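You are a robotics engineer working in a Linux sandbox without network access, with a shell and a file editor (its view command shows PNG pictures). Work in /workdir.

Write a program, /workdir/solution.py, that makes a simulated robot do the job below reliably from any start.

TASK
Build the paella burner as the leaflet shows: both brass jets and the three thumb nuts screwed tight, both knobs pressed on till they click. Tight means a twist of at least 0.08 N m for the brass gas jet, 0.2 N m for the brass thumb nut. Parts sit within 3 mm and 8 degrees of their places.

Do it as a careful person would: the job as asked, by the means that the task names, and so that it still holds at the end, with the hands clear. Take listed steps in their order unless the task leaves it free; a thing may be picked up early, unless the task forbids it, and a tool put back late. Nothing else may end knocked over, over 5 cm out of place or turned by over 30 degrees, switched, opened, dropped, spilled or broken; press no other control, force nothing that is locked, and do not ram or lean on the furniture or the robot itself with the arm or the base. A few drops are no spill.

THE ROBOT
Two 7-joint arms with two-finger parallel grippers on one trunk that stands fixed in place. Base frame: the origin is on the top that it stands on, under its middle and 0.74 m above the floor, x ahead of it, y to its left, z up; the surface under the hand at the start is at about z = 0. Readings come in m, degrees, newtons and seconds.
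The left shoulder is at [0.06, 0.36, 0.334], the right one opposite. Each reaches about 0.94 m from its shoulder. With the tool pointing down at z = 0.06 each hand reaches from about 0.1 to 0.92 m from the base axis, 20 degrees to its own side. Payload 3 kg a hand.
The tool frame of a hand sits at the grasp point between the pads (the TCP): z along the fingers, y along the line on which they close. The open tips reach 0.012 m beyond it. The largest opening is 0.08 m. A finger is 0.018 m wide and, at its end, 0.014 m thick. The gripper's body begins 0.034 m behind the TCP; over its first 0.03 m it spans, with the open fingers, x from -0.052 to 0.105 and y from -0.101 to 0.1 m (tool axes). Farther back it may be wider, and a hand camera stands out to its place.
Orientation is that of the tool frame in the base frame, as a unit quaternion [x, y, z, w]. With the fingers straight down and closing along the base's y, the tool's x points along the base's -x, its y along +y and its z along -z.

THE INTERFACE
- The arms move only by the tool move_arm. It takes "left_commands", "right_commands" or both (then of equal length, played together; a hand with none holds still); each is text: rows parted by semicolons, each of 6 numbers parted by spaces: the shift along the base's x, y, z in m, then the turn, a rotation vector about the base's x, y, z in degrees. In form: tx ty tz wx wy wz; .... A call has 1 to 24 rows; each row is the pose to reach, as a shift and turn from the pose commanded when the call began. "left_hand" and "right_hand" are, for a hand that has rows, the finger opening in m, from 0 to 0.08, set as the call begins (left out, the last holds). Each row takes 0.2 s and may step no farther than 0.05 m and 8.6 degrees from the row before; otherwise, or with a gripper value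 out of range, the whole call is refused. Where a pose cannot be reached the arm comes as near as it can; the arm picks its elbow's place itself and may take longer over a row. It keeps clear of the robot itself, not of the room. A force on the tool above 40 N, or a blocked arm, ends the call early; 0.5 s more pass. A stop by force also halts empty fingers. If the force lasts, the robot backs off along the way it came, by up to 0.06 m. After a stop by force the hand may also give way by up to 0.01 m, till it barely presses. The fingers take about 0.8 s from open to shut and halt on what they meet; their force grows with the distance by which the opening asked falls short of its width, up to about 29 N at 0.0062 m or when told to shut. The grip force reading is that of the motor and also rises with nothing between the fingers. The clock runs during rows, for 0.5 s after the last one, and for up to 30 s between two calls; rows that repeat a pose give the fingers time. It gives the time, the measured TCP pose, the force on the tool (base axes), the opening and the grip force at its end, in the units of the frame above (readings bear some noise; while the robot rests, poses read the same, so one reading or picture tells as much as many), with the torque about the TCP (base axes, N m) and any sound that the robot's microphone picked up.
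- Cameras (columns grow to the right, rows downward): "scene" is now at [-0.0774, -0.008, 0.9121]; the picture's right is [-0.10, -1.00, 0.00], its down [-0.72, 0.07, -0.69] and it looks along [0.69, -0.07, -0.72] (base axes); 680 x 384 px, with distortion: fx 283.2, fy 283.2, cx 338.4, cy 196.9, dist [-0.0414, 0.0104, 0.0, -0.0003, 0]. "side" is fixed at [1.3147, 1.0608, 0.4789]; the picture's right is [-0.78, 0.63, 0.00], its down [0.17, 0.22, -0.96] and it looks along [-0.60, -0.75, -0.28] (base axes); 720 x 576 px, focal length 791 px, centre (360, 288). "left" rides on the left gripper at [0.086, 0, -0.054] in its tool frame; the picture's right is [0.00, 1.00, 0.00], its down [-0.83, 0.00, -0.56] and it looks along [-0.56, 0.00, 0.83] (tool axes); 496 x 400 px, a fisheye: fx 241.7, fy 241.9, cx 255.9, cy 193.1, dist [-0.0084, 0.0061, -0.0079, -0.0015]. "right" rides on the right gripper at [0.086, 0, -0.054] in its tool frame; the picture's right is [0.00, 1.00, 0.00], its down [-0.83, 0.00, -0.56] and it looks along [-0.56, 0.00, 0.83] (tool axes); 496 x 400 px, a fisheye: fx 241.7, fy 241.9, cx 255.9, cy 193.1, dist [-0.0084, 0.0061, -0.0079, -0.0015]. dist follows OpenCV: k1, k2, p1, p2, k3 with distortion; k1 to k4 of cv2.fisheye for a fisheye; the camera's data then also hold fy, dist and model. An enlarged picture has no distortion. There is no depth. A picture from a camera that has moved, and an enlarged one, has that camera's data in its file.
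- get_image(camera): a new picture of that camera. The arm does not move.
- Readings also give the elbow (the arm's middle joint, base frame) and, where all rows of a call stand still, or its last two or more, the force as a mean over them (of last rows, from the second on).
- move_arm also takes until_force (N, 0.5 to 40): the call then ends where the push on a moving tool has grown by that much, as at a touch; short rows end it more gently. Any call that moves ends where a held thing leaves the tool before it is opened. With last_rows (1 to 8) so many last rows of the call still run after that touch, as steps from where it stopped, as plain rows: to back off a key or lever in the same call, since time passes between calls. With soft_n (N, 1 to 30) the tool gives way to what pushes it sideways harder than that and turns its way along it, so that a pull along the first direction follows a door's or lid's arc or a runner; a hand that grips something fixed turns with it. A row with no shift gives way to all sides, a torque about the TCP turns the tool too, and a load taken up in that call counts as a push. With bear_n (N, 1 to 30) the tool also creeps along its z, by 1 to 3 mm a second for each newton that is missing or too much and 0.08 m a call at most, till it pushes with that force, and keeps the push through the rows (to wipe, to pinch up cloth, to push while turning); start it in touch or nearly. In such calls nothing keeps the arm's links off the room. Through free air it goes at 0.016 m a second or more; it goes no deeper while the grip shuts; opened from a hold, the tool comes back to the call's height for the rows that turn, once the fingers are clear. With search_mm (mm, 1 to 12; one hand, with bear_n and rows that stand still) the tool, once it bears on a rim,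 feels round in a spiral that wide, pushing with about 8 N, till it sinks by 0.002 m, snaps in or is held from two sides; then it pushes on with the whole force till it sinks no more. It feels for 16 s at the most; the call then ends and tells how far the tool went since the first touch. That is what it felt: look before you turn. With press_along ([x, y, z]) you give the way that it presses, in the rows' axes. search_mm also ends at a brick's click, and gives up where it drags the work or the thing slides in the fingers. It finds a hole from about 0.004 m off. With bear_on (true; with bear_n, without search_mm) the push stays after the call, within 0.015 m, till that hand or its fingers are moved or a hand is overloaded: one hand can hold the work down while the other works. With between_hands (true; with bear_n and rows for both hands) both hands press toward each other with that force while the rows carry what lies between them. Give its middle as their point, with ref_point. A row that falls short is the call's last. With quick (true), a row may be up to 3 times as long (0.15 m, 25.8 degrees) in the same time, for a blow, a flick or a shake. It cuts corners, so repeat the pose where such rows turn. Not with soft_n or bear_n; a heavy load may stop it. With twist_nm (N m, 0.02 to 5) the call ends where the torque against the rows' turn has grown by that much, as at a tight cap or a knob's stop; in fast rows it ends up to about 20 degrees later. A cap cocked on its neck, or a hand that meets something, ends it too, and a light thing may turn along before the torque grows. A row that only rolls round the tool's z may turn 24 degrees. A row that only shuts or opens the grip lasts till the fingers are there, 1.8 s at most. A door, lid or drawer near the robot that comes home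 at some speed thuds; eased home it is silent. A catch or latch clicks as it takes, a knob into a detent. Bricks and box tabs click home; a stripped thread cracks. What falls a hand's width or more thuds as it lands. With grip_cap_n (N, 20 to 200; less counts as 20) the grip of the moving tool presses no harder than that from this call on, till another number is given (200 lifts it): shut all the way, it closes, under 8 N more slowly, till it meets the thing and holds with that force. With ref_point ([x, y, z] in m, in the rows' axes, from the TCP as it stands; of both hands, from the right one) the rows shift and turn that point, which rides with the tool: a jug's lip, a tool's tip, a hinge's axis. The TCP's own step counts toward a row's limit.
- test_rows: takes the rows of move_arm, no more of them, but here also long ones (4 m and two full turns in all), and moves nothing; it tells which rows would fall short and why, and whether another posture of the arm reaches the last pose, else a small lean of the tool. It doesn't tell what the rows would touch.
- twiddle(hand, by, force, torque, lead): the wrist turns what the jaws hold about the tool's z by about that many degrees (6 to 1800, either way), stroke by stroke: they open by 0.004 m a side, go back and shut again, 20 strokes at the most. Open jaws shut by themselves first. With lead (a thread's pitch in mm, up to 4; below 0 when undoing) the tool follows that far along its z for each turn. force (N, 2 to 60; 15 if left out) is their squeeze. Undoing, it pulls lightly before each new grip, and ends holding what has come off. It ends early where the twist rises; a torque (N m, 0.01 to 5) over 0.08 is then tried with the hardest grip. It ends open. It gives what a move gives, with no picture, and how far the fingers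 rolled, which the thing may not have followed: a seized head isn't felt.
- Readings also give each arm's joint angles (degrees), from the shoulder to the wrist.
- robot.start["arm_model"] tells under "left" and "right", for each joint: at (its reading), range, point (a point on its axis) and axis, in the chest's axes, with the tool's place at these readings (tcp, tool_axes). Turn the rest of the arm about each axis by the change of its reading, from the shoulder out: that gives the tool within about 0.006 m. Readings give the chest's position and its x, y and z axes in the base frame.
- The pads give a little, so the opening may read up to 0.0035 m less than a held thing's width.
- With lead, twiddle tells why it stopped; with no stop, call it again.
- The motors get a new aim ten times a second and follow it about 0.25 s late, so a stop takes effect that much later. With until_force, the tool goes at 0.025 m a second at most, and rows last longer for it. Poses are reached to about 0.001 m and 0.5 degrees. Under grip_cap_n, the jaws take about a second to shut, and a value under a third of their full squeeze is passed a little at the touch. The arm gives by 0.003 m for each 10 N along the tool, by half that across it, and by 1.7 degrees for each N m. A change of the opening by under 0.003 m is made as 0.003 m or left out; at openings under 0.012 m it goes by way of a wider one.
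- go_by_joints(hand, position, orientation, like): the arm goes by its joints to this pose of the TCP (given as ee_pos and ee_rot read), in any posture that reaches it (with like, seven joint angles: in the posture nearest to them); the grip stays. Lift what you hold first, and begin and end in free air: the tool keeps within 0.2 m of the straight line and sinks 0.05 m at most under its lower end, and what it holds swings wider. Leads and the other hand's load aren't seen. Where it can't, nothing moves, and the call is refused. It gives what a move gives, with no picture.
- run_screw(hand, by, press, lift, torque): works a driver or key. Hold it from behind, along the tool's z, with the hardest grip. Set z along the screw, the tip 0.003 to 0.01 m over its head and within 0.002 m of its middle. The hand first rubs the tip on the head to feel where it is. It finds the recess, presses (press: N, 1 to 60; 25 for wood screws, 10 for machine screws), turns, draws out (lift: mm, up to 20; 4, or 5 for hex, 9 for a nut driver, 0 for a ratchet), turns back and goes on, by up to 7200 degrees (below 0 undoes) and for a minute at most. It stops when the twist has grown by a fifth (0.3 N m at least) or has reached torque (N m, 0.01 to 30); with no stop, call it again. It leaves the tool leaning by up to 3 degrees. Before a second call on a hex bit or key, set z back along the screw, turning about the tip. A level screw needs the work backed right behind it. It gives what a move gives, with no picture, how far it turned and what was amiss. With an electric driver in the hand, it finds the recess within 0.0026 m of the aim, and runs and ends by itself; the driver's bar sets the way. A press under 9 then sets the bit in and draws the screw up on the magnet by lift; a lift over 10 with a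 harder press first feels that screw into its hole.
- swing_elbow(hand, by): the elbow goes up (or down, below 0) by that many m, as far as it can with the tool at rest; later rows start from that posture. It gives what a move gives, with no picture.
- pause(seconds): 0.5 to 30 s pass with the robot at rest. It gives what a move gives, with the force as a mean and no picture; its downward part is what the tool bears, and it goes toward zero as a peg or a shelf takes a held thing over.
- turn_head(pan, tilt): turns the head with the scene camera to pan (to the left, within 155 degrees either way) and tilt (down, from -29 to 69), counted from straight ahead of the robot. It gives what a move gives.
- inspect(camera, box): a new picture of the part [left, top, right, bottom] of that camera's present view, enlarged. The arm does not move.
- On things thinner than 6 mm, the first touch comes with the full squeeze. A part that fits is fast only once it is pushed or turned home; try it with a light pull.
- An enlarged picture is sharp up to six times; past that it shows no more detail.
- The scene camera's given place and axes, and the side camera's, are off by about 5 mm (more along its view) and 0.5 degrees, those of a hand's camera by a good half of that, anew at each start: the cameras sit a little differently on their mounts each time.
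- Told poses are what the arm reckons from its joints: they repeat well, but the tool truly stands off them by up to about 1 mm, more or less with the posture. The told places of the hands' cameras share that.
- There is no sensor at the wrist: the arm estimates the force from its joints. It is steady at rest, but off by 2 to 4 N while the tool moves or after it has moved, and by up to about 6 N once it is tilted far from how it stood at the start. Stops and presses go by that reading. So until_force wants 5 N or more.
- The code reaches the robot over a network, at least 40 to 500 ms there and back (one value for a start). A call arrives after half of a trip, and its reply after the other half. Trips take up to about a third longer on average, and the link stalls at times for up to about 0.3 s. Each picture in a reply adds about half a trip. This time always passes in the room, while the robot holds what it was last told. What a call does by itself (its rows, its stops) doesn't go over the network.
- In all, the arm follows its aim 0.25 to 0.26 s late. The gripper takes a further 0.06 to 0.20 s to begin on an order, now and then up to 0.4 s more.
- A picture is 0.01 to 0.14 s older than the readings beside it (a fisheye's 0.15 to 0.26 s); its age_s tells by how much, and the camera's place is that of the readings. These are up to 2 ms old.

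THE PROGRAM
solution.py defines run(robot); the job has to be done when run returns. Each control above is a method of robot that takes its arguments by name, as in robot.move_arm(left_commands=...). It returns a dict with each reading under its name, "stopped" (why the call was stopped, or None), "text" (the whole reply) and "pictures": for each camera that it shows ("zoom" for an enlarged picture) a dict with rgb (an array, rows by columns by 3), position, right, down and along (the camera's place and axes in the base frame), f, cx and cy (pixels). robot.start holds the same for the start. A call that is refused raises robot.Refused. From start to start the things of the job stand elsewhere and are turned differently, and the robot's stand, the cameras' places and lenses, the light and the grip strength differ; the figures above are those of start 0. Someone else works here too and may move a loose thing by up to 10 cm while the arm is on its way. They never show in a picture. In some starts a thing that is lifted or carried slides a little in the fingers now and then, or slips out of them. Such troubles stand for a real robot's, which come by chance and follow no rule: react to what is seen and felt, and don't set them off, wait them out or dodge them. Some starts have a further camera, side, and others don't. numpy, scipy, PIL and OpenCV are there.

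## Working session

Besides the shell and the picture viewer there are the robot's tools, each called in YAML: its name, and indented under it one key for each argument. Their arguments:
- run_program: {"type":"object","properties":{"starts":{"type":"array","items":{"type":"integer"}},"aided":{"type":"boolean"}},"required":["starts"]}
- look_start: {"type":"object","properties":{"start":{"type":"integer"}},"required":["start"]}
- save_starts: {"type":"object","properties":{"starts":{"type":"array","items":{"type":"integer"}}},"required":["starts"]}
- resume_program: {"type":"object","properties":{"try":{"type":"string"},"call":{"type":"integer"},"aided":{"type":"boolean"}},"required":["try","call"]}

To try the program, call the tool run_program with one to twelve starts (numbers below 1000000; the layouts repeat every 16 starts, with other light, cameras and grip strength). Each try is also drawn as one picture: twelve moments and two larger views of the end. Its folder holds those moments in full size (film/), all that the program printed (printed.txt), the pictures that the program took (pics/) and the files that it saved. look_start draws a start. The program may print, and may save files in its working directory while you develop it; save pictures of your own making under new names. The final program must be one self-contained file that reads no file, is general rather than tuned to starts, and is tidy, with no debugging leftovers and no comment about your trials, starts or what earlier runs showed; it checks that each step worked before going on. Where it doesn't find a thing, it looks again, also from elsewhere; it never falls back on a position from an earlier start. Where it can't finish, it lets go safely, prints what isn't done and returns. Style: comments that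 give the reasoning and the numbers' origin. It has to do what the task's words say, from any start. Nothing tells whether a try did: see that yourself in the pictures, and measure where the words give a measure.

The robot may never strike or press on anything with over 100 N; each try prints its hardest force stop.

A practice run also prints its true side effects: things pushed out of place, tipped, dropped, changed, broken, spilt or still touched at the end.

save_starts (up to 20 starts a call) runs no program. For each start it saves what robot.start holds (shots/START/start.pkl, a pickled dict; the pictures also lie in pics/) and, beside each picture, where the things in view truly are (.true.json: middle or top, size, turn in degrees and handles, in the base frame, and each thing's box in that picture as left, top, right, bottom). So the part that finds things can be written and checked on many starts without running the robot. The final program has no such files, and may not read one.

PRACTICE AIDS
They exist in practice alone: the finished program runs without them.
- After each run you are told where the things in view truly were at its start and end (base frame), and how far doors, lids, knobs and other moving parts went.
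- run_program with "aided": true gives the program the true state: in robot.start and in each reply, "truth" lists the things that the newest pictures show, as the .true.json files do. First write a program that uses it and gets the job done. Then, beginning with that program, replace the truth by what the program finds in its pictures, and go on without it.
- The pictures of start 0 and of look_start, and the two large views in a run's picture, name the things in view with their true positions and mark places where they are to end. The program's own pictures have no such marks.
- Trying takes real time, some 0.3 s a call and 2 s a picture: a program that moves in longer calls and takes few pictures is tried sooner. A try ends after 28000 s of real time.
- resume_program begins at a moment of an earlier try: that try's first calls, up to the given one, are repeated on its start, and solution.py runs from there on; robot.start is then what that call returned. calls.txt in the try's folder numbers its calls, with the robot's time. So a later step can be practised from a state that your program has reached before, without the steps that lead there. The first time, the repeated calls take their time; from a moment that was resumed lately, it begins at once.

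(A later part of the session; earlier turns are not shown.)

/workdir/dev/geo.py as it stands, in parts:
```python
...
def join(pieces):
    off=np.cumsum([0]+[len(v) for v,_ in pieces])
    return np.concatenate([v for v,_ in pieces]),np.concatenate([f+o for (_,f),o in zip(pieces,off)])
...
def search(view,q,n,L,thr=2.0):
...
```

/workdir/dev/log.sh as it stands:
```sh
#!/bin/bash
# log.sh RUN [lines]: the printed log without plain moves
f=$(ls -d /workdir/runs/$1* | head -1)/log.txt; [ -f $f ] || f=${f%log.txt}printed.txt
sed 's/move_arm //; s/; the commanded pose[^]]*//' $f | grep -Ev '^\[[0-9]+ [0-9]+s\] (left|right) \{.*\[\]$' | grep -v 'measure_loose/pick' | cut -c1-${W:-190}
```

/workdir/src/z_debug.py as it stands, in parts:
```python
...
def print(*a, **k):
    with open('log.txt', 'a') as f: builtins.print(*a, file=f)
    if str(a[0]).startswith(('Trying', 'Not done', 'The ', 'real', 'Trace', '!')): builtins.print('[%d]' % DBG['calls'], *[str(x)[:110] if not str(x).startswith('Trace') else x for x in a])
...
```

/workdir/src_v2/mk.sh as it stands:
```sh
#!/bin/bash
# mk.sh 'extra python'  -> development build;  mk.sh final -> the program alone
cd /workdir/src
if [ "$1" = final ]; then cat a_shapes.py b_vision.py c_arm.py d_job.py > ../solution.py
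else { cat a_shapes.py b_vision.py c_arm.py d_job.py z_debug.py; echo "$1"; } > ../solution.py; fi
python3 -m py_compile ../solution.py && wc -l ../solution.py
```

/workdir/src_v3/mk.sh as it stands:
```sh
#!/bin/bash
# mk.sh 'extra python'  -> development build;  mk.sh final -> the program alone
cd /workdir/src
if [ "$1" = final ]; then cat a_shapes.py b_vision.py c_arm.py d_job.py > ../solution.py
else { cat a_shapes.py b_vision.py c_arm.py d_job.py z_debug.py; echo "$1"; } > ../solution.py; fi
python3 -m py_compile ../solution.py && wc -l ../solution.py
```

```bash
cd /workdir; sed -i "s/    extra = \[l for l in r\['text'\].split('\\\\n') if l and not l.startswith((/&'stops so far', /" src/z_debug.py; grep -c "stops so far" src/z_debug.py; W=175 dev/log.sh 028_start11 | sed "s/\['stops so far[^']*',\? \?/[/" | grep -Ev '\[\]$' | head -40; cd src; ./mk.sh "RESUME='/workdir/runs/026_start12/c0708.pkl'"; grep -B3 -A3 "stops so far: 1" ../runs/026_start11/printed.txt | head -7 | cut -c1-330
```

```text
1
[439 0s] == checkpoint fetch pan rest
[440 875s] parked left [10.7, 0.3, -17.2, 108.1, -0.3, 71.5, -51.4]
[441 878s] right {'right_hand': 0.08} (654.60 -459.90 219.80) yaw 125.74 lean (0.10 -0.31) w 79.8 F [-1.0, 1.1, -0.4] T [-0.14, -0.1, 0.0] ['stops so far: 1, the hardest at 40
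[444 882s]   detect pan rest [442, 444] 28s ['(699.53 -494.99 20.69) yaw -169.52 lean (-79.84 -29.52) q 0.86 FALLEN']
[448 919s] pick pan rest right seat None merit 4.8 onward (693.72 -491.12 42.48) yaw -69.62 lean (5.69 -10.40) -> (693.72 -491.12 42.48) yaw -69.62 lean (5.69 -10.40)
[449 922s] right {'right_hand': 0.0315} (687.50 -494.30 129.40) yaw -69.68 lean (5.81 -10.34) w 31.5 F [0.5, 1.6, 0.6] T [-0.19, -0.07, 0.14] ['stops so far: 1, the hardest at
[450 926s] right {'until_force': 12} (687.10 -494.80 76.50) yaw -69.52 lean (5.83 -10.33) w 31.5 F [0.2, 0.9, 0.9] T [-0.11, -0.02, 0.08] ['stops so far: 1, the hardest at 40 
[451 926s]   fit#162 (0 of 1) measure_loose pan rest [451] (698.86 -494.65 23.50) yaw -171.62 lean (-83.60 -30.78) q 0.84
[451 926s]   fit#164 (0 of 1) measure_loose pan rest [448, 451] (698.90 -494.75 23.35) yaw -171.58 lean (-83.39 -30.61) q 0.81
[452 928s] right {'until_force': 12} (689.00 -493.20 65.70) yaw -69.94 lean (5.22 -10.37) w 31.5 F [-1.4, 1.5, 1.8] T [-0.19, -0.21, 0.1] ['stops so far: 1, the hardest at 40 
[453 931s] right {'until_force': 10} (694.00 -491.00 41.70) yaw -69.94 lean (5.22 -10.37) w 31.5 F [0.0, 2.5, 1.4] T [-0.29, -0.13, 0.0] ['stops so far: 1, the hardest at 40 N
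[454 932s] right {'right_hand': 0.0} (694.00 -491.10 41.80) yaw -69.94 lean (5.22 -10.37) w 23.6 F [-0.1, 2.5, 1.5] T [-0.31, -0.2, 0.02] ['stops so far: 1, the hardest at 40 
[455 934s] picked w 23.6 (5.62 0.01 -18.78) yaw -90.17 lean (-0.16 -89.92) q [1.3, 39.0, -13.1, 109.3, 34.4, 26.8, 31.5] grip 35.1
[455 934s] == checkpoint held
[457 936s] swing_elbow right {'hand': 'right', 'by': 0.3} (693.50 -491.30 155.10) yaw -69.94 lean (5.22 -10.37) w 23.6 F [-1.1, 3.0, -1.6] T [-0.4, -0.16, -0.03] ['stops so fa
[459 944s] left {'left_hand': 0.038} (465.30 129.10 371.50) yaw -90.26 lean (-44.90 -0.40) w 37.6 F [1.7, -1.0, 1.6] T [0.1, 0.27, -0.12] ['stops so far: 1, the hardest at 40 
[461 946s]   fit#180 (14 of 20) measure_held pan rest [461] (7.43 -0.88 -19.37) yaw -90.96 lean (-0.33 -90.28) q 0.75
[463 949s]   fit#186 (0 of 1) measure_held pan rest [461, 463] (9.40 -0.39 -18.63) yaw -90.34 lean (0.44 -90.19) q 0.87
[464 951s] left {'until_force': 12} (464.70 52.30 294.10) yaw -90.70 lean (-45.08 -0.39) w 37.6 F [-0.6, -0.7, 3.6] T [0.39, 0.1, -0.07] ['stops so far: 1, the hardest at 40 N
[465 954s] left {'until_force': 10} (465.20 34.90 276.50) yaw -90.70 lean (-45.23 -0.39) w 37.6 F [0.5, -1.6, 2.7] T [0.28, 0.18, -0.1] [
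[466 956s] left {'left_hand': 0.0} (465.50 34.80 276.50) yaw -90.79 lean (-45.19 -0.27) w 30.0 F [2.0, -1.7, 2.4] T [0.25, 0.18, -0.09] [
[467 957s] right {'right_hand': 0.031599999999999996} (520.10 0.40 270.30) yaw -90.00 lean (45.00 -0.42) w 31.5 F [-1.4, 3.6, 2.3] T [-0.5, -0.11, 0.09] ['stops so far: 1, the
[468 959s] == checkpoint held
[470 966s] parked right [-0.9, 7.7, -21.5, 99.3, 2.9, 73.8, -68.0]
[473 978s] left {'until_force': 12} (611.80 183.50 67.60) yaw 45.18 lean (-0.36 -0.03) w 29.3 F [0.1, -2.6, 3.4] T [0.32, -0.19, -0.28] [
[474 981s] left {'until_force': 6} (611.70 183.40 50.80) yaw 45.28 lean (0.12 0.30) w 29.3 F [-0.3, -2.1, 3.9] T [0.44, 0.02, -0.11] ["
[475 983s] left {'left_hand': 0.038} (611.50 183.40 50.70) yaw 45.28 lean (0.09 -0.21) w 38.4 F [-0.1, -2.0, 2.6] T [0.29, -0.07, -0.13] ['stops so far: 1, the hardest at 40 N
[475 983s] == checkpoint fetch pan rest
[477 989s] parked left [23.3, 0.5, -30.0, 108.1, 0.1, 71.2, -51.7]
[478 994s] right {'right_hand': 0.08} (569.40 176.60 189.60) yaw 46.31 lean (0.06 0.15) w 80.2 F [-1.6, 3.9, 0.9] T [-0.42, -0.14, -0.02] ['stops so far: 1, the hardest at 40 
[479 994s] pick pan rest right seat None merit 3.7  (612.96 183.03 42.62) yaw 45.60 lean (0.07 -0.00) -> (512.21 -401.44 42.50) yaw 90.31 lean (0.00 0.00)
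[480 998s] right {'right_hand': 0.038} (613.00 182.90 129.30) yaw 45.69 lean (0.21 0.09) w 37.6 F [0.3, 2.8, 2.0] T [-0.25, -0.06, 0.16] ['stops so far: 1, the hardest at 40 N
[482 1002s]   fit#195 (0 of 1) measure_loose pan rest [482] (573.99 220.79 4.33) yaw -44.32 lean (0.20 0.01) q 0.96
[482 1002s]   fit#197 (0 of 1) measure_loose pan rest [479, 482] (574.01 220.98 4.12) yaw -44.27 lean (0.19 0.10) q 0.94
[484 1007s] right {'until_force': 10} (613.50 182.60 42.70) yaw 45.80 lean (0.21 0.09) w 37.6 F [-0.5, 2.1, 2.8] T [-0.17, -0.09, 0.12] [
[485 1008s] right {'right_hand': 0.0} (613.50 182.60 42.70) yaw 45.69 lean (0.32 0.13) w 30.0 F [-0.5, 2.3, 2.9] T [-0.12, -0.11, 0.11] [
[486 1009s] picked w 29.6 (-0.14 54.58 -38.97) yaw -89.89 lean (-0.03 0.07) q [41.1, 63.5, 5.6, 59.3, -5.8, 57.4, 1.0] grip 34.9
[486 1009s] == checkpoint held
[489 1020s] right {'until_force': 12} (512.40 -401.20 68.10) yaw 90.16 lean (-0.08 0.08) w 29.6 F [-0.9, 3.7, -0.4] T [-0.32, -0.12, 0.15] ['stops so far: 1, the hardest at 40
[490 1023s] right {'until_force': 6} (512.90 -401.70 46.10) yaw 90.16 lean (-0.08 0.24) w 29.6 F [-1.2, 2.9, -0.4] T [-0.24, -0.15, 0.1] ['stops so far: 1, the hardest at 40 N
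1659 ../solution.py
[151 291s] == checkpoint held
[156 303s]   fit#155 (0 of 1) measure_held jet [155, 156] (-0.42 0.03 -15.62) yaw 39.99 lean (0.22 0.03) q 0.86
[156 303s]   fit#156 measure_base/line_up/insert/advance base [155, 156] (497.71 -75.55 0.03) yaw 0.10 lean (0.03 -0.01) q 0.79
[158 308s] move_arm right {'until_force': 6} (573.80 -31.40 36.40) yaw 109.95 lean (0.00 0.00) w 14.1 F [-0.4, 1.0, 1.7] T [-0.13, 0.03, 0.04] ['stops so far: 1, the hardest at 40 N', 'stopped in row 7 (right hand): the force on the tool passed its limit at 40 N (the readings are from after the stop); the commanded pose is now t
gap 3.7102845906677118 [ 0.13 -0.35]
[159 310s] move_arm right {'right_hand': 0.0225} (573.80 -31.40 36.40) yaw 109.95 lean (0.00 0.00) w 22.8 F [-0.5, 0.7, 1.0] T [-0.12, -0.04, 0.02] ['stops so far: 1, the hardest at 40 N']
[159 310s] == checkpoint secure
```

resume_program:
  try: "026_start12"
  call: 708

```text
start 12: the program ran to its end; ended at 1474 s after 148 calls; force stops 1, the hardest at 71 N; side effects: none; picture: runs/029_start12/film.png
truly, at the start (base frame, m): paella burner base middle [0.534, -0.129, 0.045], turned 91.0 degrees; air collar middle [0.657, -0.41, 0.022], turned 90.0 degrees; small burner ring middle [0.506, -0.436, 0.019], turned -30.0 degrees; air collar middle [0.657, -0.345, 0.022], turned 90.0 degrees; large burner ring middle [0.506, -0.433, 0.019], turned 30.0 degrees; iron pan rest middle [0.6, 0.143, 0.022], turned 92.0 degrees; wind guard middle [0.541, 0.162, 0.039], turned 92.0 degrees; iron pan rest middle [0.595, 0.265, 0.022], turned 92.0 degrees; wind guard middle [0.486, 0.16, 0.039], turned 92.0 degrees; iron pan rest middle [0.66, 0.146, 0.022], turned 92.0 degrees; wind guard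 middle [0.431, 0.157, 0.039], turned 92.0 degrees; brass gas jet middle [0.657, -0.525, 0.014], turned 90.0 degrees; red gas knob middle [0.656, 0.235, 0.015], turned 92.0 degrees; brass gas jet middle [0.657, -0.47, 0.014], turned 90.0 degrees; red gas knob middle [0.654, 0.297, 0.015], turned 92.0 degrees; brass thumb nut middle [0.54, 0.292, 0.012], turned 92.0 degrees
truly, at the end (base frame, m): paella burner base middle [0.534, -0.13, 0.045], turned 90.0 degrees; air collar middle [0.542, -0.15, 0.028], turned -180.0 degrees; small burner ring middle [0.51, -0.131, 0.05], turned -30.0 degrees; air collar middle [0.583, -0.085, 0.028], turned -180.0 degrees; large burner ring middle [0.51, -0.128, 0.05], turned 30.0 degrees; iron pan rest middle [0.414, -0.131, 0.083], turned -179.0 degrees; wind guard middle [0.445, -0.025, 0.045], turned 31.0 degrees; iron pan rest middle [0.552, -0.049, 0.083], turned 60.0 degrees; wind guard middle [0.448, -0.235, 0.045], turned 150.0 degrees; iron pan rest middle [0.554, -0.21, 0.083], turned -59.0 degrees; wind guard middle [0.628, -0.128, 0.045], turned -90.0 degrees; brass gas jet middle [0.541, -0.15, 0.027], turned 90.0 degrees; red gas knob middle [0.681, -0.163, 0.047], turned 42.0 degrees; brass gas jet middle [0.583, -0.085, 0.027], turned -121.0 degrees; red gas knob middle [0.68, -0.093, 0.047], turned 83.0 degrees; brass thumb nut middle [0.567, -0.024, 0.085], turned 124.0 degrees
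[856] The burner is built.
[856] real time 437 cpu 59 views 35 t 1474
```

```bash
cd /workdir; W=165 dev/log.sh 029_start12 | sed 's/ T \[[^]]*\]//' | awk '/onward/{f=1} f' | head -32; W=165 dev/log.sh 029_start12 | grep -E "detect|Trying"; W=150 dev/log.sh 028_start11 | grep -E "\] pick |check "
```

```text
[738 1260s] pick wind guard right seat None merit 6.9 onward (418.53 212.91 25.47) yaw 98.22 lean (-22.40 3.44) -> (418.53 212.91 25.47) yaw 98.22 lean (-22.40 3.44)
[739 1263s] parked left [3.7, -0.1, -4.7, 108.5, 0.2, 71.6, -45.8]
[742 1272s]   fit#186 (0 of 1) measure_loose wind guard [742] (458.67 160.34 5.64) yaw -171.79 lean (10.21 -82.88) q 0.86
[742 1272s]   fit#188 (0 of 1) measure_loose wind guard [742] (458.67 160.35 5.63) yaw -171.76 lean (10.23 -82.86) q 0.87
[746 1278s] picked w 69.6 (-47.51 -34.90 -36.19) yaw 69.68 lean (-90.06 0.27) q [45.0, 60.9, 23.0, 68.1, -28.0, 77.6, -25.9] grip 44.5
[746 1278s] == checkpoint held
[753 1291s]   fit#190 (0 of 1) measure_held wind guard [753] (-48.23 -35.37 -35.90) yaw 70.10 lean (-90.29 -0.42) q 0.9
[755 1294s]   fit#191 (0 of 1) measure_held wind guard [753, 755] (-48.31 -35.15 -35.94) yaw 70.00 lean (-90.25 -0.35) q 0.84
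[760 1301s] == checkpoint held
[761 1305s] parked right [-16.7, 11.3, -10.3, 94.2, 2.2, 74.7, -72.3]
[766 1316s]   fit#192 (0 of 1) measure_held wind guard [765, 766] (0.16 0.93 -64.12) yaw 89.63 lean (0.80 0.33) q 0.93
[766 1316s]   fit#193 measure_base/line_up/insert/advance base [765, 766] (507.11 -130.51 -0.15) yaw 0.13 lean (-0.01 0.00) q 0.75
gap 0.01815950589094939 [ 0.45 -0.  ]
[769 1324s] == checkpoint secure
[772 1326s]   fit#194 measure_base/secure/advance base [771, 772] (507.30 -130.24 0.35) yaw 0.12 lean (-0.00 -0.00) q 0.61
[772 1326s]   fit#195 (0 of 1) secure wind guard [771, 772] (440.54 -247.24 10.13) yaw -119.87 lean (-0.10 0.03) q 0.94
check wind guard gap -0.2 misfit 0.6 q 0.94
[772 1326s] == checkpoint fetch knob
[777 1335s] pick knob left seat 1 merit 6.4  (654.88 295.57 18.68) yaw -9.69 lean (-0.02 -0.10) -> (681.23 -94.86 54.75) yaw -19.88 lean (-0.00 -0.00)
[780 1343s]   fit#202 (2 of 5) measure_loose knob [780] (654.57 295.81 3.36) yaw 0.31 lean (-0.13 0.11) q 0.74
[780 1343s]   fit#206 (0 of 1) measure_loose knob [777, 780] (654.23 295.87 3.74) yaw 0.31 lean (-0.13 0.01) q 0.71
[784 1349s] picked w 29.7 (-0.16 -0.09 -18.37) yaw 10.07 lean (-0.27 0.00) q [25.3, 37.9, -18.2, 114.7, 22.2, 30.6, -18.3] grip 45.2
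[784 1349s] == checkpoint held
[790 1357s]   fit#209 (1 of 2) measure_held knob [789, 790] (0.16 -0.31 -18.64) yaw 10.06 lean (-0.39 -0.06) q 0.81
[790 1357s]   fit#210 measure_base/line_up/insert/advance base [789, 790] (506.15 -129.51 -0.35) yaw 0.23 lean (-0.01 0.02) q 0.95
[792 1362s] left {'until_force': 6} (679.90 -93.70 55.60) yaw -19.58 lean (0.00 0.00) w 29.7 F [1.5, -0.8, 1.4] ["stopped in row 11 (left hand):
gap 0.9649725539895115 [-0.05 -0.12]
[793 1363s] == checkpoint secure
[796 1365s]   fit#211 measure_base/secure/advance base [795, 796] (505.93 -130.00 -0.34) yaw 0.26 lean (-0.00 0.01) q 0.88
[796 1365s]   fit#212 (0 of 1) secure knob [795, 796] (679.73 -93.88 37.25) yaw -9.74 lean (-0.26 -0.02) q 0.86
check knob gap 1.2 misfit 0.4 q 0.86
[799 1372s] left {'until_force': 20} (680.60 -94.60 70.80) yaw -19.92 lean (0.04 0.23) w 0.0 F [1.4, -1.1, 1.3] ["stopped in row 16 (left hand)
[713 1193s]   detect wind guard [711, 713] 50s ['(458.30 160.08 6.02) yaw -171.52 lean (10.24 -83.18) q 0.79 FALLEN']
[448 919s] pick pan rest right seat None merit 4.8 onward (693.72 -491.12 42.48) yaw -69.62 lean (5.69 -10.40) -> (693.72 -491.12 42.48) yaw -69.62 le
[479 994s] pick pan rest right seat None merit 3.7  (612.96 183.03 42.62) yaw 45.60 lean (0.07 -0.00) -> (512.21 -401.44 42.50) yaw 90.31 lean (0.00 0
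[494 1030s] pick pan rest right seat 2 merit 8.7  (457.98 -402.30 18.54) yaw 0.47 lean (-0.09 0.04) -> (375.87 -75.88 80.43) yaw 0.31 lean (0.03 -0.03
check pan rest gap -0.3 misfit 1.2 q 0.88
```

View /workdir/runs/029_start12/film.png

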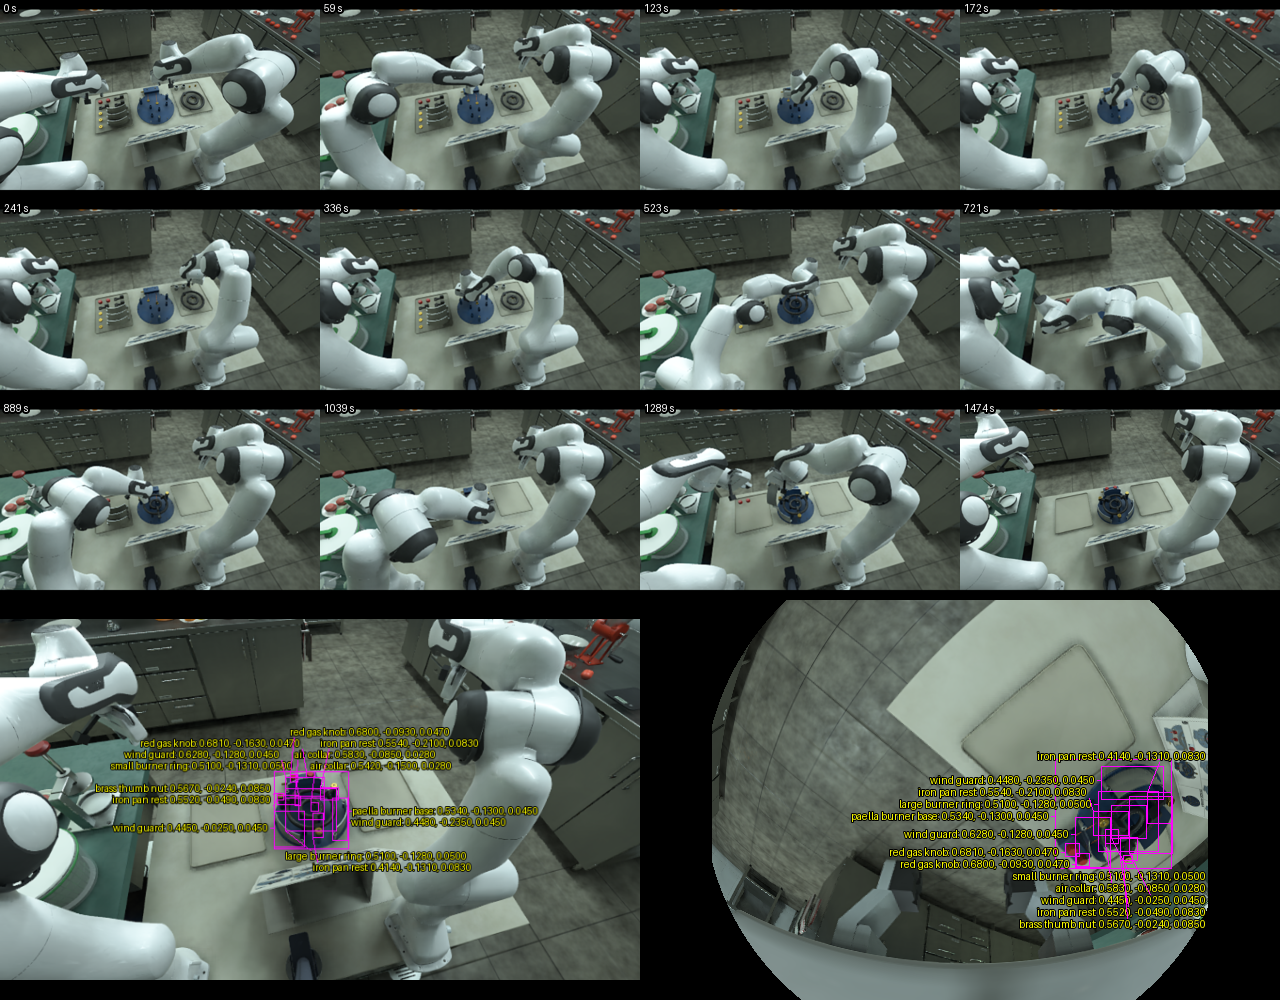

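```bash
cd /workdir; for r in runs/02[56]_*; do echo -n "$(basename $r | cut -c5-): "; grep -E "until_force': (20|30|39)|check knob" $r/printed.txt | python3 -c "
import sys,re
out=[]
for l in sys.stdin:
    if l.startswith('check'): out.append('|g'+l.split()[3]); continue
    f=re.search(r\"until_force': (\d+)\",l)[1]; z=re.search(r'\([\d.-]+ [\d.-]+ ([\d.]+)\)',l)[1]
    m=re.search(r'(limit at|grown by|grew by|by) (\d+(\.\d+)?) N',l)
    out.append('%s%s%s'%(f,'S' if re.search('snap|click',l) else '', ('!'+m[2] if m and 'limit' in m[1] else '') if 'stopped in' in l else '~'))
print(' '.join(out))"; done; grep -h "until_force': 30" runs/026_start8/printed.txt | head -2 | cut -c1-600; grep -h "until_force': 6}" runs/026_start11/printed.txt | head -3 | cut -c1-520
```

```text
start2: |g1.1 20 30S |g0.1 |g1.2 20 30S |g-0.3
start3: |g0.9 20 30S~ |g-0.3 |g1.8 20 30S |g-0.3
start4: |g1.2 20 30S |g-0.5 |g0.8 20 30S |g-0.4
start5: |g0.8 20 30 39S~ |g-0.1 |g1.2 20 30S |g0.0
start10: |g1.5 20 30 39S~ |g0.0 |g1.4 20 30S |g-0.0
start11: 
start12: 
start13: |g1.5 20 30 39S!40 |g-0.2 |g1.6 20 30S |g0.3
start14: |g0.9 20 30S |g-0.1 |g1.8 20 30S |g0.4
start15: |g1.2 20 30 39S~ |g-0.1 |g1.5 20 30S |g-0.2
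start16: |g0.9 20 30S |g-0.2 |g1.5 20 30S |g-0.1
start17: |g0.8 20 30S |g-0.5 |g1.7 20 30S |g0.2
start6: |g1.2 20 30S |g0.0 |g1.1 20 30 39S~ |g0.3
start7: |g1.4 20 30S |g0.2 |g1.7 20 30S |g0.3
start8: |g1.5 20 30S |g0.3 |g1.4 20 30S |g0.2
start9: 
[738 1355s] move_arm left {'until_force': 30} (705.50 -48.00 69.70) yaw -19.34 lean (-0.02 -0.11) w 0.0 F [-1.7, 1.3, 3.2] T [0.06, -0.16, -0.09] ['heard: snap', "stopped in row 19 (left hand): the force on the tool changed by as much as was asked; the commanded pose now lies on the row's line, as far along as the tool got"]
[786 1449s] move_arm right {'until_force': 30} (706.70 -117.20 69.60) yaw 20.51 lean (0.11 0.02) w 0.0 F [-0.5, 0.3, -0.2] T [0.05, 0.11, 0.01] ['heard: snap', "stopped in row 17 (right hand): the force on the tool changed by as much as was asked; the commanded pose now lies on the row's line, as far along as the tool got"]
[48 131s] move_arm right {'until_force': 6} (532.40 -94.90 36.60) yaw -20.04 lean (-0.01 0.58) w 13.7 F [-0.4, 1.7, 0.2] T [-0.18, -0.1, 0.0] ["stopped in row 7 (right hand): the force on the tool changed by as much as was asked; the commanded pose now lies on the row's line, as far along as the tool got"]
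[158 308s] move_arm right {'until_force': 6} (573.80 -31.40 36.40) yaw 109.95 lean (0.00 0.00) w 14.1 F [-0.4, 1.0, 1.7] T [-0.13, 0.03, 0.04] ['stops so far: 1, the hardest at 40 N', 'stopped in row 7 (right hand): the force on the tool passed its limit at 40 N (the readings are from after the stop); the commanded pose is now the measured one']
[249 464s] move_arm right {'until_force': 6} (532.00 -95.50 44.40) yaw 59.90 lean (-0.21 0.14) w 31.9 F [-0.7, 2.8, 5.4] T [-0.38, -0.06, 0.13] ['stops so far: 1, the hardest at 40 N']
```

```bash
cd /workdir/src; ls -la; wc -l *.py; cat mk.sh; cat d_job.py | sed -n 1,420p
```

```text
total 104
drwxr-xr-x  2 agent agent  4096 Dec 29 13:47 .
drwxr-xr-x 12 agent agent  4096 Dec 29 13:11 ..
-rw-r--r--  1 agent agent 16043 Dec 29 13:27 a_shapes.py
-rw-r--r--  1 agent agent 13527 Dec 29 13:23 b_vision.py
-rw-r--r--  1 agent agent  8770 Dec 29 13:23 c_arm.py
-rw-r--r--  1 agent agent 39711 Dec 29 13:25 d_job.py
-rwxr-xr-x  1 agent agent   357 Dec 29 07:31 mk.sh
-rw-r--r--  1 agent agent  7529 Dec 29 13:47 z_debug.py
  345 a_shapes.py
  247 b_vision.py
  167 c_arm.py
  790 d_job.py
  109 z_debug.py
 1658 total
#!/bin/bash
# mk.sh 'extra python'  -> development build;  mk.sh final -> the program alone
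cd /workdir/src
if [ "$1" = final ]; then cat a_shapes.py b_vision.py c_arm.py d_job.py > ../solution.py
else { cat a_shapes.py b_vision.py c_arm.py d_job.py z_debug.py; echo "$1"; } > ../solution.py; fi
python3 -m py_compile ../solution.py && wc -l ../solution.py


# -------------------------------------------------------------------------------------- the job

TALLEST = 101       # the top of a mounted pan rest
TRAY = 4            # the height of a tray's floor
HOVER = 35          # from this far above its grasp the hand sees a part well and touches nothing
# The share of an outline that lies on edges is 0.7 or more for a thing in plain view, and up to
# 0.55 for a look-alike. Where the thing is known to be, less will do.
PLAIN, SURE, GOOD = 0.73, 0.62, 0.42
# The base stands in the middle of the table, which is 1110 wide and begins, beyond the leaflet,
# at x = 345. Views down on these spots, whose y counts from the base, cover it.
STATIONS = np.array([(x, y) for y in (0, -200, 200, -400, 400) for x in (450, 630)])
# Where the hands meet: in easy reach of both, and so high that a level palm clears everything.
MEETING = (520, 0, 270)
# The leaflet stands on an easel whose foot ends before x = 335 and which leans back by 30 degrees.
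EASEL = np.array([(335 - 0.58 * z, y, z) for z in range(0, 270, 10) for y in range(-450, 400, 10)])


@dataclass(eq=False)
class Part:
    kind: Kind
    pose: np.ndarray            # on the table; in the hand's or the base's frame if held or built
    view: View = None           # the last view from above that showed it
    quality: float = 1

    @property
    def middle(self):
        return apply(self.pose, self.kind.shape.middle)

    @property
    def cloud(self):
        return apply(self.pose, self.kind.shape.cloud)

    @property
    def stance(self):
        return max(self.kind.stances, key=lambda stance: stance[2, :3] @ self.pose[2, :3])

    @property
    def fallen(self):
        return self.stance is not self.kind.stances[0]

    @property
    def grasps(self):
        return self.kind.holds if self.fallen else self.kind.grasps


@dataclass
class Plan:
    merit: float
    arm: Arm
    part: Part
    grasp: Grasp
    target: np.ndarray          # in the base's frame
    seat: int = None            # None where the part is only set down on the way
    onward: Grasp = None        # by which the other hand is to take a fallen part over
    fastened: bool = False
    doubted: bool = False       # a look for it on its seat has failed once

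    @property
    def gripped(self):
        """Whether the shut fingers stand as far apart as they should; the pads give by 3.5 mm."""
        return max(self.grasp.width - 4, 0.5) < self.arm.opening < self.grasp.width + 2.5


def best_of(plans):
    return max(filter(None, plans), key=lambda plan: plan.merit, default=None)


def misfit(kind, pose, goal):
    """How far the feet and the top are from where they belong."""
    points = np.array([*kind.feet, (0, 0, 2 * kind.shape.middle[2])])
    return norm(apply(pose, points) - apply(goal, points), axis=1).max()


def meeting(arm, hold, grasp):
    """The part's pose at which the two hands on it lean alike, each toward its own side."""
    first, second = hold.pose[:3, 2], grasp.pose[:3, 2]
    side = arm.sign * (first - second) / norm(first - second)
    up = first + second - 0.01 * arm.sign * hold.pose[:3, 1]    # the last is for opposed hands
    ahead = np.cross(side, up) / norm(np.cross(side, up))
    pose = frame(MEETING)
    pose[:3, :3] = ahead, side, np.cross(ahead, side)
    return pose @ frame(-hold.pose[:3, 3])


def shy(kind, grasp):
    """Where a hand takes a part over. A round one is short, so it gets less of it than usual."""
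    return backed(grasp.pose, 4 * kind.round)


class Job:
    def __init__(self, robot):
        self.arms = [Arm(robot, 'right'), Arm(robot, 'left')]
        self.base = None
        self.loose, self.built = [], {}         # built is keyed by (kind, seat)
        self.held = None                        # the plan under way, once its part is in the hand
        self.placed = None                      # the same, once the part was left on its seat
        self.hints = []                         # where parts went missing
        self.swept = False                      # all the table was seen since one went missing
        self.trays = []                         # outlines of floor that is known to be flat
        self.snags = 0                          # since the last part went in
        self.bumps = []                         # where a hand was when it came to one of them

    # ------------------------------------------------------------------------- what is where

    def bodies(self, but=None):
        """(shape, pose) of everything that stands on the table."""
        poses = [(part, self.base @ part.pose) for part in self.built.values()]
        poses += [(part, part.pose) for part in self.loose]
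        return [(BASE_SHAPE, self.base)] + [(part.kind.rough, pose)
                                            for part, pose in poses if part is not but]

    def cloud(self, near, radius, but=None):
        points = np.concatenate([EASEL] + [apply(pose, shape.cloud)
                                           for shape, pose in self.bodies(but)])
        return points[norm(points[:, :2] - near[:2], axis=1) < radius]

    def open_seats(self, kind):
        return [seat for seat in range(len(kind.seats)) if (kind, seat) not in self.built]

    def missing(self, kind):
        return len(self.open_seats(kind)) - sum(part.kind is kind for part in self.loose)

    @property
    def due(self):
        """The kinds that are still to go in."""
        return [kind for kind in KINDS if self.open_seats(kind)]

    @property
    def lacking(self):
        """The kinds with parts at unknown places, the large first: they hide and mimic the small."""
        return sorted(filter(self.missing, KINDS), key=lambda kind: -kind.shape.radius)

    @property
    def centre(self):
        """The y of the table's middle."""
        return 0 if self.base is None else self.base[1, 3]

    def holds(self, arm):
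        return self.held is not None and self.held.arm is arm

    def nearer_arm(self, spot):
        return min(self.arms, key=lambda arm: norm(arm.shoulder - spot[:2]))

    # ------------------------------------------------------------------------- getting about

    def rise(self, arm):
        """Lifts the hand straight up till it and its load are above everything; gives that height."""
        load = self.held.part.cloud if self.holds(arm) else np.zeros((1, 3))
        height = TALLEST + 17 + max(12, -(load @ arm.aim[2, :3]).min())
        if arm.aim[2, 3] < height - 2:
            arm.move(raised(arm.aim, height - arm.aim[2, 3]), step=25)
        return height

    def park(self, arm):
        """Takes the hand out of the other's way, but not beyond the table: other things stand there."""
        y = arm.shoulder[1] if self.base is None else self.centre + 500 * arm.sign
        # Any nearer to the shoulder, the elbow would have to swing out.
        home = frame((620, y, 400), -45 * arm.sign)
        if norm((arm.aim - home)[:3, 3]) > 10:
            self.rise(arm)
            arm.move(home)

    def travel(self, arm, goal, opening=None):
        """Up, across and down to the goal, with the other hand out of the way."""
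        self.park(self.arms[arm is self.arms[0]])
        if norm((goal - arm.aim)[:2, 3]) > 5 or abs(arm.swing(arm.aim, goal)) > 5:
            drop = self.rise(arm) - goal[2, 3]
            arm.lift_elbow()
            if drop < 2:
                arm.move(goal, settle=True, opening=opening)
                return
            arm.move(raised(goal, drop), opening=opening)
        if goal[2, 3] < arm.aim[2, 3]:
            arm.move(goal, step=5, settle=True, opening=opening, guard=12)
        else:
            arm.move(goal, step=15, settle=True, opening=opening)

    def overlook(self, arm, spot, height, radius, aside=45):
        """A view from above; aside turns the hand from the middle of its last joint's range."""
        out = np.clip(spot[:2], (390, self.centre - 470), (740, self.centre + 470)) - arm.shoulder
        at = arm.shoulder + out * min(1, 740 / norm(out))
        yaw = np.degrees(np.arctan2(out[1], out[0])) + arm.sign * (aside - 45)
        self.travel(arm, frame((*at, height), yaw), opening=80)
        return arm.look(np.array((*spot[:2], 15)), radius)

    # ------------------------------------------------------------------------ finding things

    @staticmethod
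    def candidates(view, shape, colour, stances, spot, radius, step):
        """The poses around the spot that match the view, the best first and no two alike."""
        shifts = np.mgrid[-radius:radius:step, -radius:radius:step, :1].reshape(3, -1).T
        found = []
        for stance in stances:
            pose = frame((*spot[:2], 0)) @ stance
            scores = view.match(shape, pose, shifts, step, colour=colour)
            for _ in range(6):
                best = scores.argmax()
                found.append((scores[best], frame(shifts[best]) @ pose))
                scores[norm(shifts - shifts[best], axis=1) < 12] = 0
        chosen = []
        for score, pose in sorted(found, key=lambda item: -item[0]):
            if score > 0.35 and not any(
                    norm((pose - other)[:3, 3]) < 8 and norm(rotvec(pose @ inv(other))) < 20
                    for other in chosen):
                chosen.append(pose)
                yield pose

    def find_base(self):
        """Looks where the base was last, or straight ahead, and then all around that."""
        stances = [frame(yaw=yaw) for yaw in range(0, 360, 5)]
        for spot in [(520, 0) if self.base is None else self.base[:2, 3], *STATIONS[:6]]:
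            arm = min(self.arms, key=lambda arm: (self.holds(arm), norm(arm.shoulder - spot)))
            view = self.overlook(arm, spot, 320, 260)
            starts = [] if self.base is None else [frame((*self.base[:2, 3], 0), yaw_of(self.base))]
            found = self.candidates(view, BASE_SHAPE, 'blue', stances, spot, 160, 5)
            for pose in itertools.chain(starts, itertools.islice(found, 3)):
                load = [(part.kind.shape, pose @ part.pose) for part in self.built.values()]
                pose, quality = fit(BASE_SHAPE, pose, [view], (5, 5, 3, 0.5, 0.5, 3), (8, 5, 3, 2, 1), load)
                if (quality or 0) > SURE:
                    self.base = frame((*pose[:2, 3], 0), yaw_of(pose))
                    return
        raise Snag('the base was not found')

    def calibrate(self, arm):
        """Finds how the camera really sits on the hand, from views of the base all round."""
        views = [self.overlook(arm, self.base[:2, 3], height, radius, aside)
                 for height, radius, aside in ((250, 190, 105), (140, 130, 35), (250, 190, -35),
                                               (140, 130, -105))]
        base, quality = fit(BASE_SHAPE, self.base, views, (5, 5, 0.01, 0.01, 0.01, 2),
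                            (8, 5, 3, 2, 1.2, 0.8, 0.8), mount_spread=(3, 3, 3, 0.5, 0.5, 0.5))
        if (quality or 0) < SURE:
            arm.mount[:] = arm.told_mount
            raise Snag(f'the {arm.side} camera could not be calibrated')
        self.base, arm.calibrated = base, True

    def measure_loose(self, kind, pose, views, reach, but=None, rises=(0,), askew=False):
        """Fits a part that rests by itself; None if too little shows, False if it is not there."""
        others = self.bodies(but)
        if askew or norm(lean_of(pose)) > 2.5:
            spread = [4, 4, 4, 6, 6, 6]             # it may lean on a tray's rim or on another part
        else:
            pose, spread = frame(pose[:3, 3], yaw_of(pose)), [3, 3, 2, 0.5, 0.5, 3]
        if kind.round:
            spread[5] = 1e-6
        pose, quality = best_fit(kind.rough, [raised(pose, rise) for rise in rises], views, spread,
                                 (reach, reach * 0.6, 1.5), others, axes=pose)
        if quality and kind.key:
            pose = max((pose @ twin for twin in kind.twins), key=lambda twin: views[-1].match(
                kind.key, twin, np.zeros((1, 3)), 1.5, [(kind.rough, twin)])[0])
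        pose, quality = fit(kind.shape, pose, views, spread, (1.5, 1, 0.7), others, axes=pose)
        if quality is None:
            return None
        colour = max(view.colour_shares(kind.shape, pose, kind.colour, others)[1] for view in views)
        return Part(kind, pose, views[-1], quality) if quality > GOOD and colour > 0.4 else False

    def vacant(self, shape, pose):
        """Whether the shape lies on the table, and clear of all that is known."""
        x, y, _ = apply(pose, shape.middle)
        known = cKDTree(self.cloud(pose[:3, 3], 250))
        return (345 < x < 780 and abs(y - self.centre) < 555
                and (known.query(apply(pose, shape.cloud))[0] < 2.5).mean() < 0.1)

    def convincing(self, part, views):
        """Whether a part that was not known shows plainly, in its colour, at a place of its own."""
        kind = part.kind
        shares = [view.colour_shares(kind.shape, part.pose, kind.colour, self.bodies())
                  for view in views]
        # Straight edges are all about, so a part that has them is held to a higher standard.
        return (part.quality > (SURE if kind.round else PLAIN) and self.vacant(kind.rough, part.pose)
                and any(seen > 0.6 and coloured > 0.8 for seen, coloured in shares))

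    def detect(self, kind, views, spot, radius):
        """Adds the unknown parts of this kind. Two views also tell how a fallen one lies."""
        thorough, found = len(views) > 1, []
        for k, stance in enumerate(kind.stances if thorough else kind.stances[:1]):
            alike = k == 0 and (kind.round or kind.rough is not kind.shape)
            turned = [frame((0, 0, TRAY), yaw_of(self.base) + yaw) @ stance
                      for yaw in range(0, 360, 360 if alike else 5)]
            for view in views:
                poses = self.candidates(view, kind.rough, kind.colour, turned, spot, radius, 2.5)
                for pose in itertools.islice((p for p in poses if self.vacant(kind.rough, p)), 10):
                    found.append(self.measure_loose(kind, pose, views, 6 if thorough else 3.5,
                                                    askew=thorough))
        # In doubt, a part stands upright.
        for part in sorted(filter(None, found), key=lambda part: 0.05 * part.fallen - part.quality):
            if self.missing(kind) and self.convincing(part, views):
                self.loose.append(part)

    def miss(self, spot):
        self.hints.append(spot[:2])
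        self.swept = False

    def forget(self, part):
        self.loose.remove(part)
        self.miss(part.middle)

    def survey(self, arm, spot, height=220, radius=150, asides=(45,)):
        """Looks down on the spot: checks the known parts there, and seeks the missing ones."""
        views = [self.overlook(arm, spot, height, radius, aside) for aside in asides]
        for part in list(self.loose):
            showing = [view for view in views if view.shows(part.middle, margin=20)]
            seen = self.measure_loose(part.kind, part.pose, showing, 3, but=part) if showing else None
            if seen:
                part.pose, part.view = seen.pose, seen.view
            elif seen is False:
                self.forget(part)
        for kind in self.lacking:
            self.detect(kind, views, spot, radius * 1.2)

    def find_parts(self, kind):
        """Looks where parts went missing and then all over; again, if none of this kind is left."""
        both, stations = (-90, 45), STATIONS + (0, self.centre)
        hints, self.hints = self.hints, []
        for spot in hints[::-1][:3]:
            if self.lacking:
                self.survey(self.nearer_arm(spot), spot, asides=both)
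        for spot in stations:
            if self.lacking and not self.swept:
                self.survey(self.nearer_arm(spot), spot)
        for spot in stations:
            if self.missing(kind) == len(self.open_seats(kind)):
                self.survey(self.nearer_arm(spot), spot, asides=both)
        self.swept = True
        if not self.trays:
            # A tray is convex, so it is flat all over the hull of the parts that lie on it.
            sides = [[part.cloud[:, :2] for part in self.loose
                      if sign * apply(inv(self.base), part.middle)[1] > 0] for sign in (-1, 1)]
            self.trays = [ConvexHull(np.concatenate(side)) for side in sides if side]

    # ------------------------------------------------------------------------------ planning

    def rate(self, arm, part, pose):
        """For each grasp on the part at this pose, the hand's least margin to things and limits."""
        kind = part.kind
        watch = apply(pose, kind.shape.middle)
        cloud = self.cloud(watch, 130 + kind.shape.radius, part)
        floor = min(TRAY, apply(pose, kind.shape.corners)[:, 2].min())
        merits = []
        for grasp in part.grasps:
            hand = pose @ grasp.pose
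            merit = min(arm.ease(hand), 7, 35 - norm(lean_of(hand)))
            if merit > 0 and (hand_cloud(grasp.width) @ hand[2, :3]).min() + hand[2, 3] < floor + 1:
                merit = 0
            if merit > 0:
                merit = min(merit, clearance(hand, grasp, cloud) - 1)
            if merit > 0:
                # It counts for half where something tall stands between the camera and the part,
                # and for a third each time that a hand has come to grief there.
                eye = (backed(hand, HOVER) @ arm.mount)[:3, 3]
                way = (watch - eye) / norm(watch - eye)
                ahead = cloud[(cloud - watch) @ way < -20]
                blind = norm(np.cross(ahead - eye, way), axis=1).min(initial=99) < 8
                bumps = sum(norm((bump - hand)[:2, 3]) < 12 and abs(bump[:3, 1] @ hand[:3, 1]) > 0.9
                            for bump in self.bumps)
                merit *= (1 - abs(arm.wrist(hand)[2]) / 2000) / 2 ** blind / 3 ** bumps
            merits.append(merit)
        return np.array(merits)

    def pair(self, arm, part, goal, seat=None):
        """The best way for the arm to take the part to the goal, a pose on the table."""
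        kind, grasps = part.kind, part.grasps
        if self.held:
            taking = np.array([7.0 * (self.holds(arm) and grasp is self.held.grasp)
                               for grasp in grasps])
        else:
            taking = self.rate(arm, part, part.pose)
        if seat is not None:
            taking *= [grasp.firm for grasp in grasps]
        if taking.max() <= 0:
            return None
        placing = self.rate(arm, part, goal)
        if kind.screws and seat is not None:
            # The hand needs room to turn it by 60 degrees from there.
            placing = np.min([np.roll(placing, k) for k in range(7)], axis=0)
        i, j = np.indices((len(taking), len(placing)))
        least = np.minimum(taking[i], placing[j])
        merits = (least > 0) * (least + (taking[i] + placing[j]) / 20)
        if kind.round and not part.fallen:
            merits *= 10 * (i - j) % kind.symmetry == 0
        else:
            merits *= (i == j) * (1 - i // 2 / 20)      # the first grasps are the best balanced
        i, j = np.unravel_index(merits.argmax(), merits.shape)
        if merits[i, j] <= 0:
            return None
        target = inv(self.base) @ goal @ grasps[j].pose @ inv(grasps[i].pose)
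        # All else being equal, the hand on the part's own side does it.
        return Plan(merits[i, j] * (1.15 if arm is self.nearer_arm(part.middle) else 1), arm, part,
                    grasps[i], target, seat)

    def righting_plan(self, part):
        """One hand takes a fallen part as it lies, and the other takes it over by its top."""
        kind, plans = part.kind, []
        for arm, other in (self.arms, self.arms[::-1]):
            for hold, taking in zip(kind.holds, self.rate(arm, part, part.pose)):
                cloud = apply(hold.pose, hand_cloud(hold.width))
                for grasp in kind.grasps if taking > 0 else ():
                    pose = meeting(arm, hold, grasp)
                    room = min(clearance(shy(kind, grasp), grasp, cloud) - 1, 7,
                               arm.ease(pose @ hold.pose) / 3, other.ease(pose @ grasp.pose) / 3)
                    if room > 0:
                        plans.append(Plan(room * taking / 7 * (1 if grasp.firm else 0.7), arm, part,
                                          hold, inv(self.base) @ part.pose, onward=grasp))
        return best_of(plans)

    def direct_plan(self, parts):
        """The best way to bring one of these parts to the first seat in reach, or to right one."""
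        kind = parts[0].kind
        for seat in self.open_seats(kind):
            plan = best_of(self.pair(arm, part, self.base @ kind.seats[seat], seat)
                           for part in parts for arm in self.arms if not part.fallen)
            if plan:
                return plan
        return best_of(self.righting_plan(part) for part in parts if part.fallen)

    def berths(self, part):
        """Free poses for the part, spread over the trays; first those far from things and rims."""
        kind, found, chosen = part.kind, [], []
        around = cKDTree(np.vstack([self.cloud(self.base[:2, 3], 900, part)[:, :2]]
```

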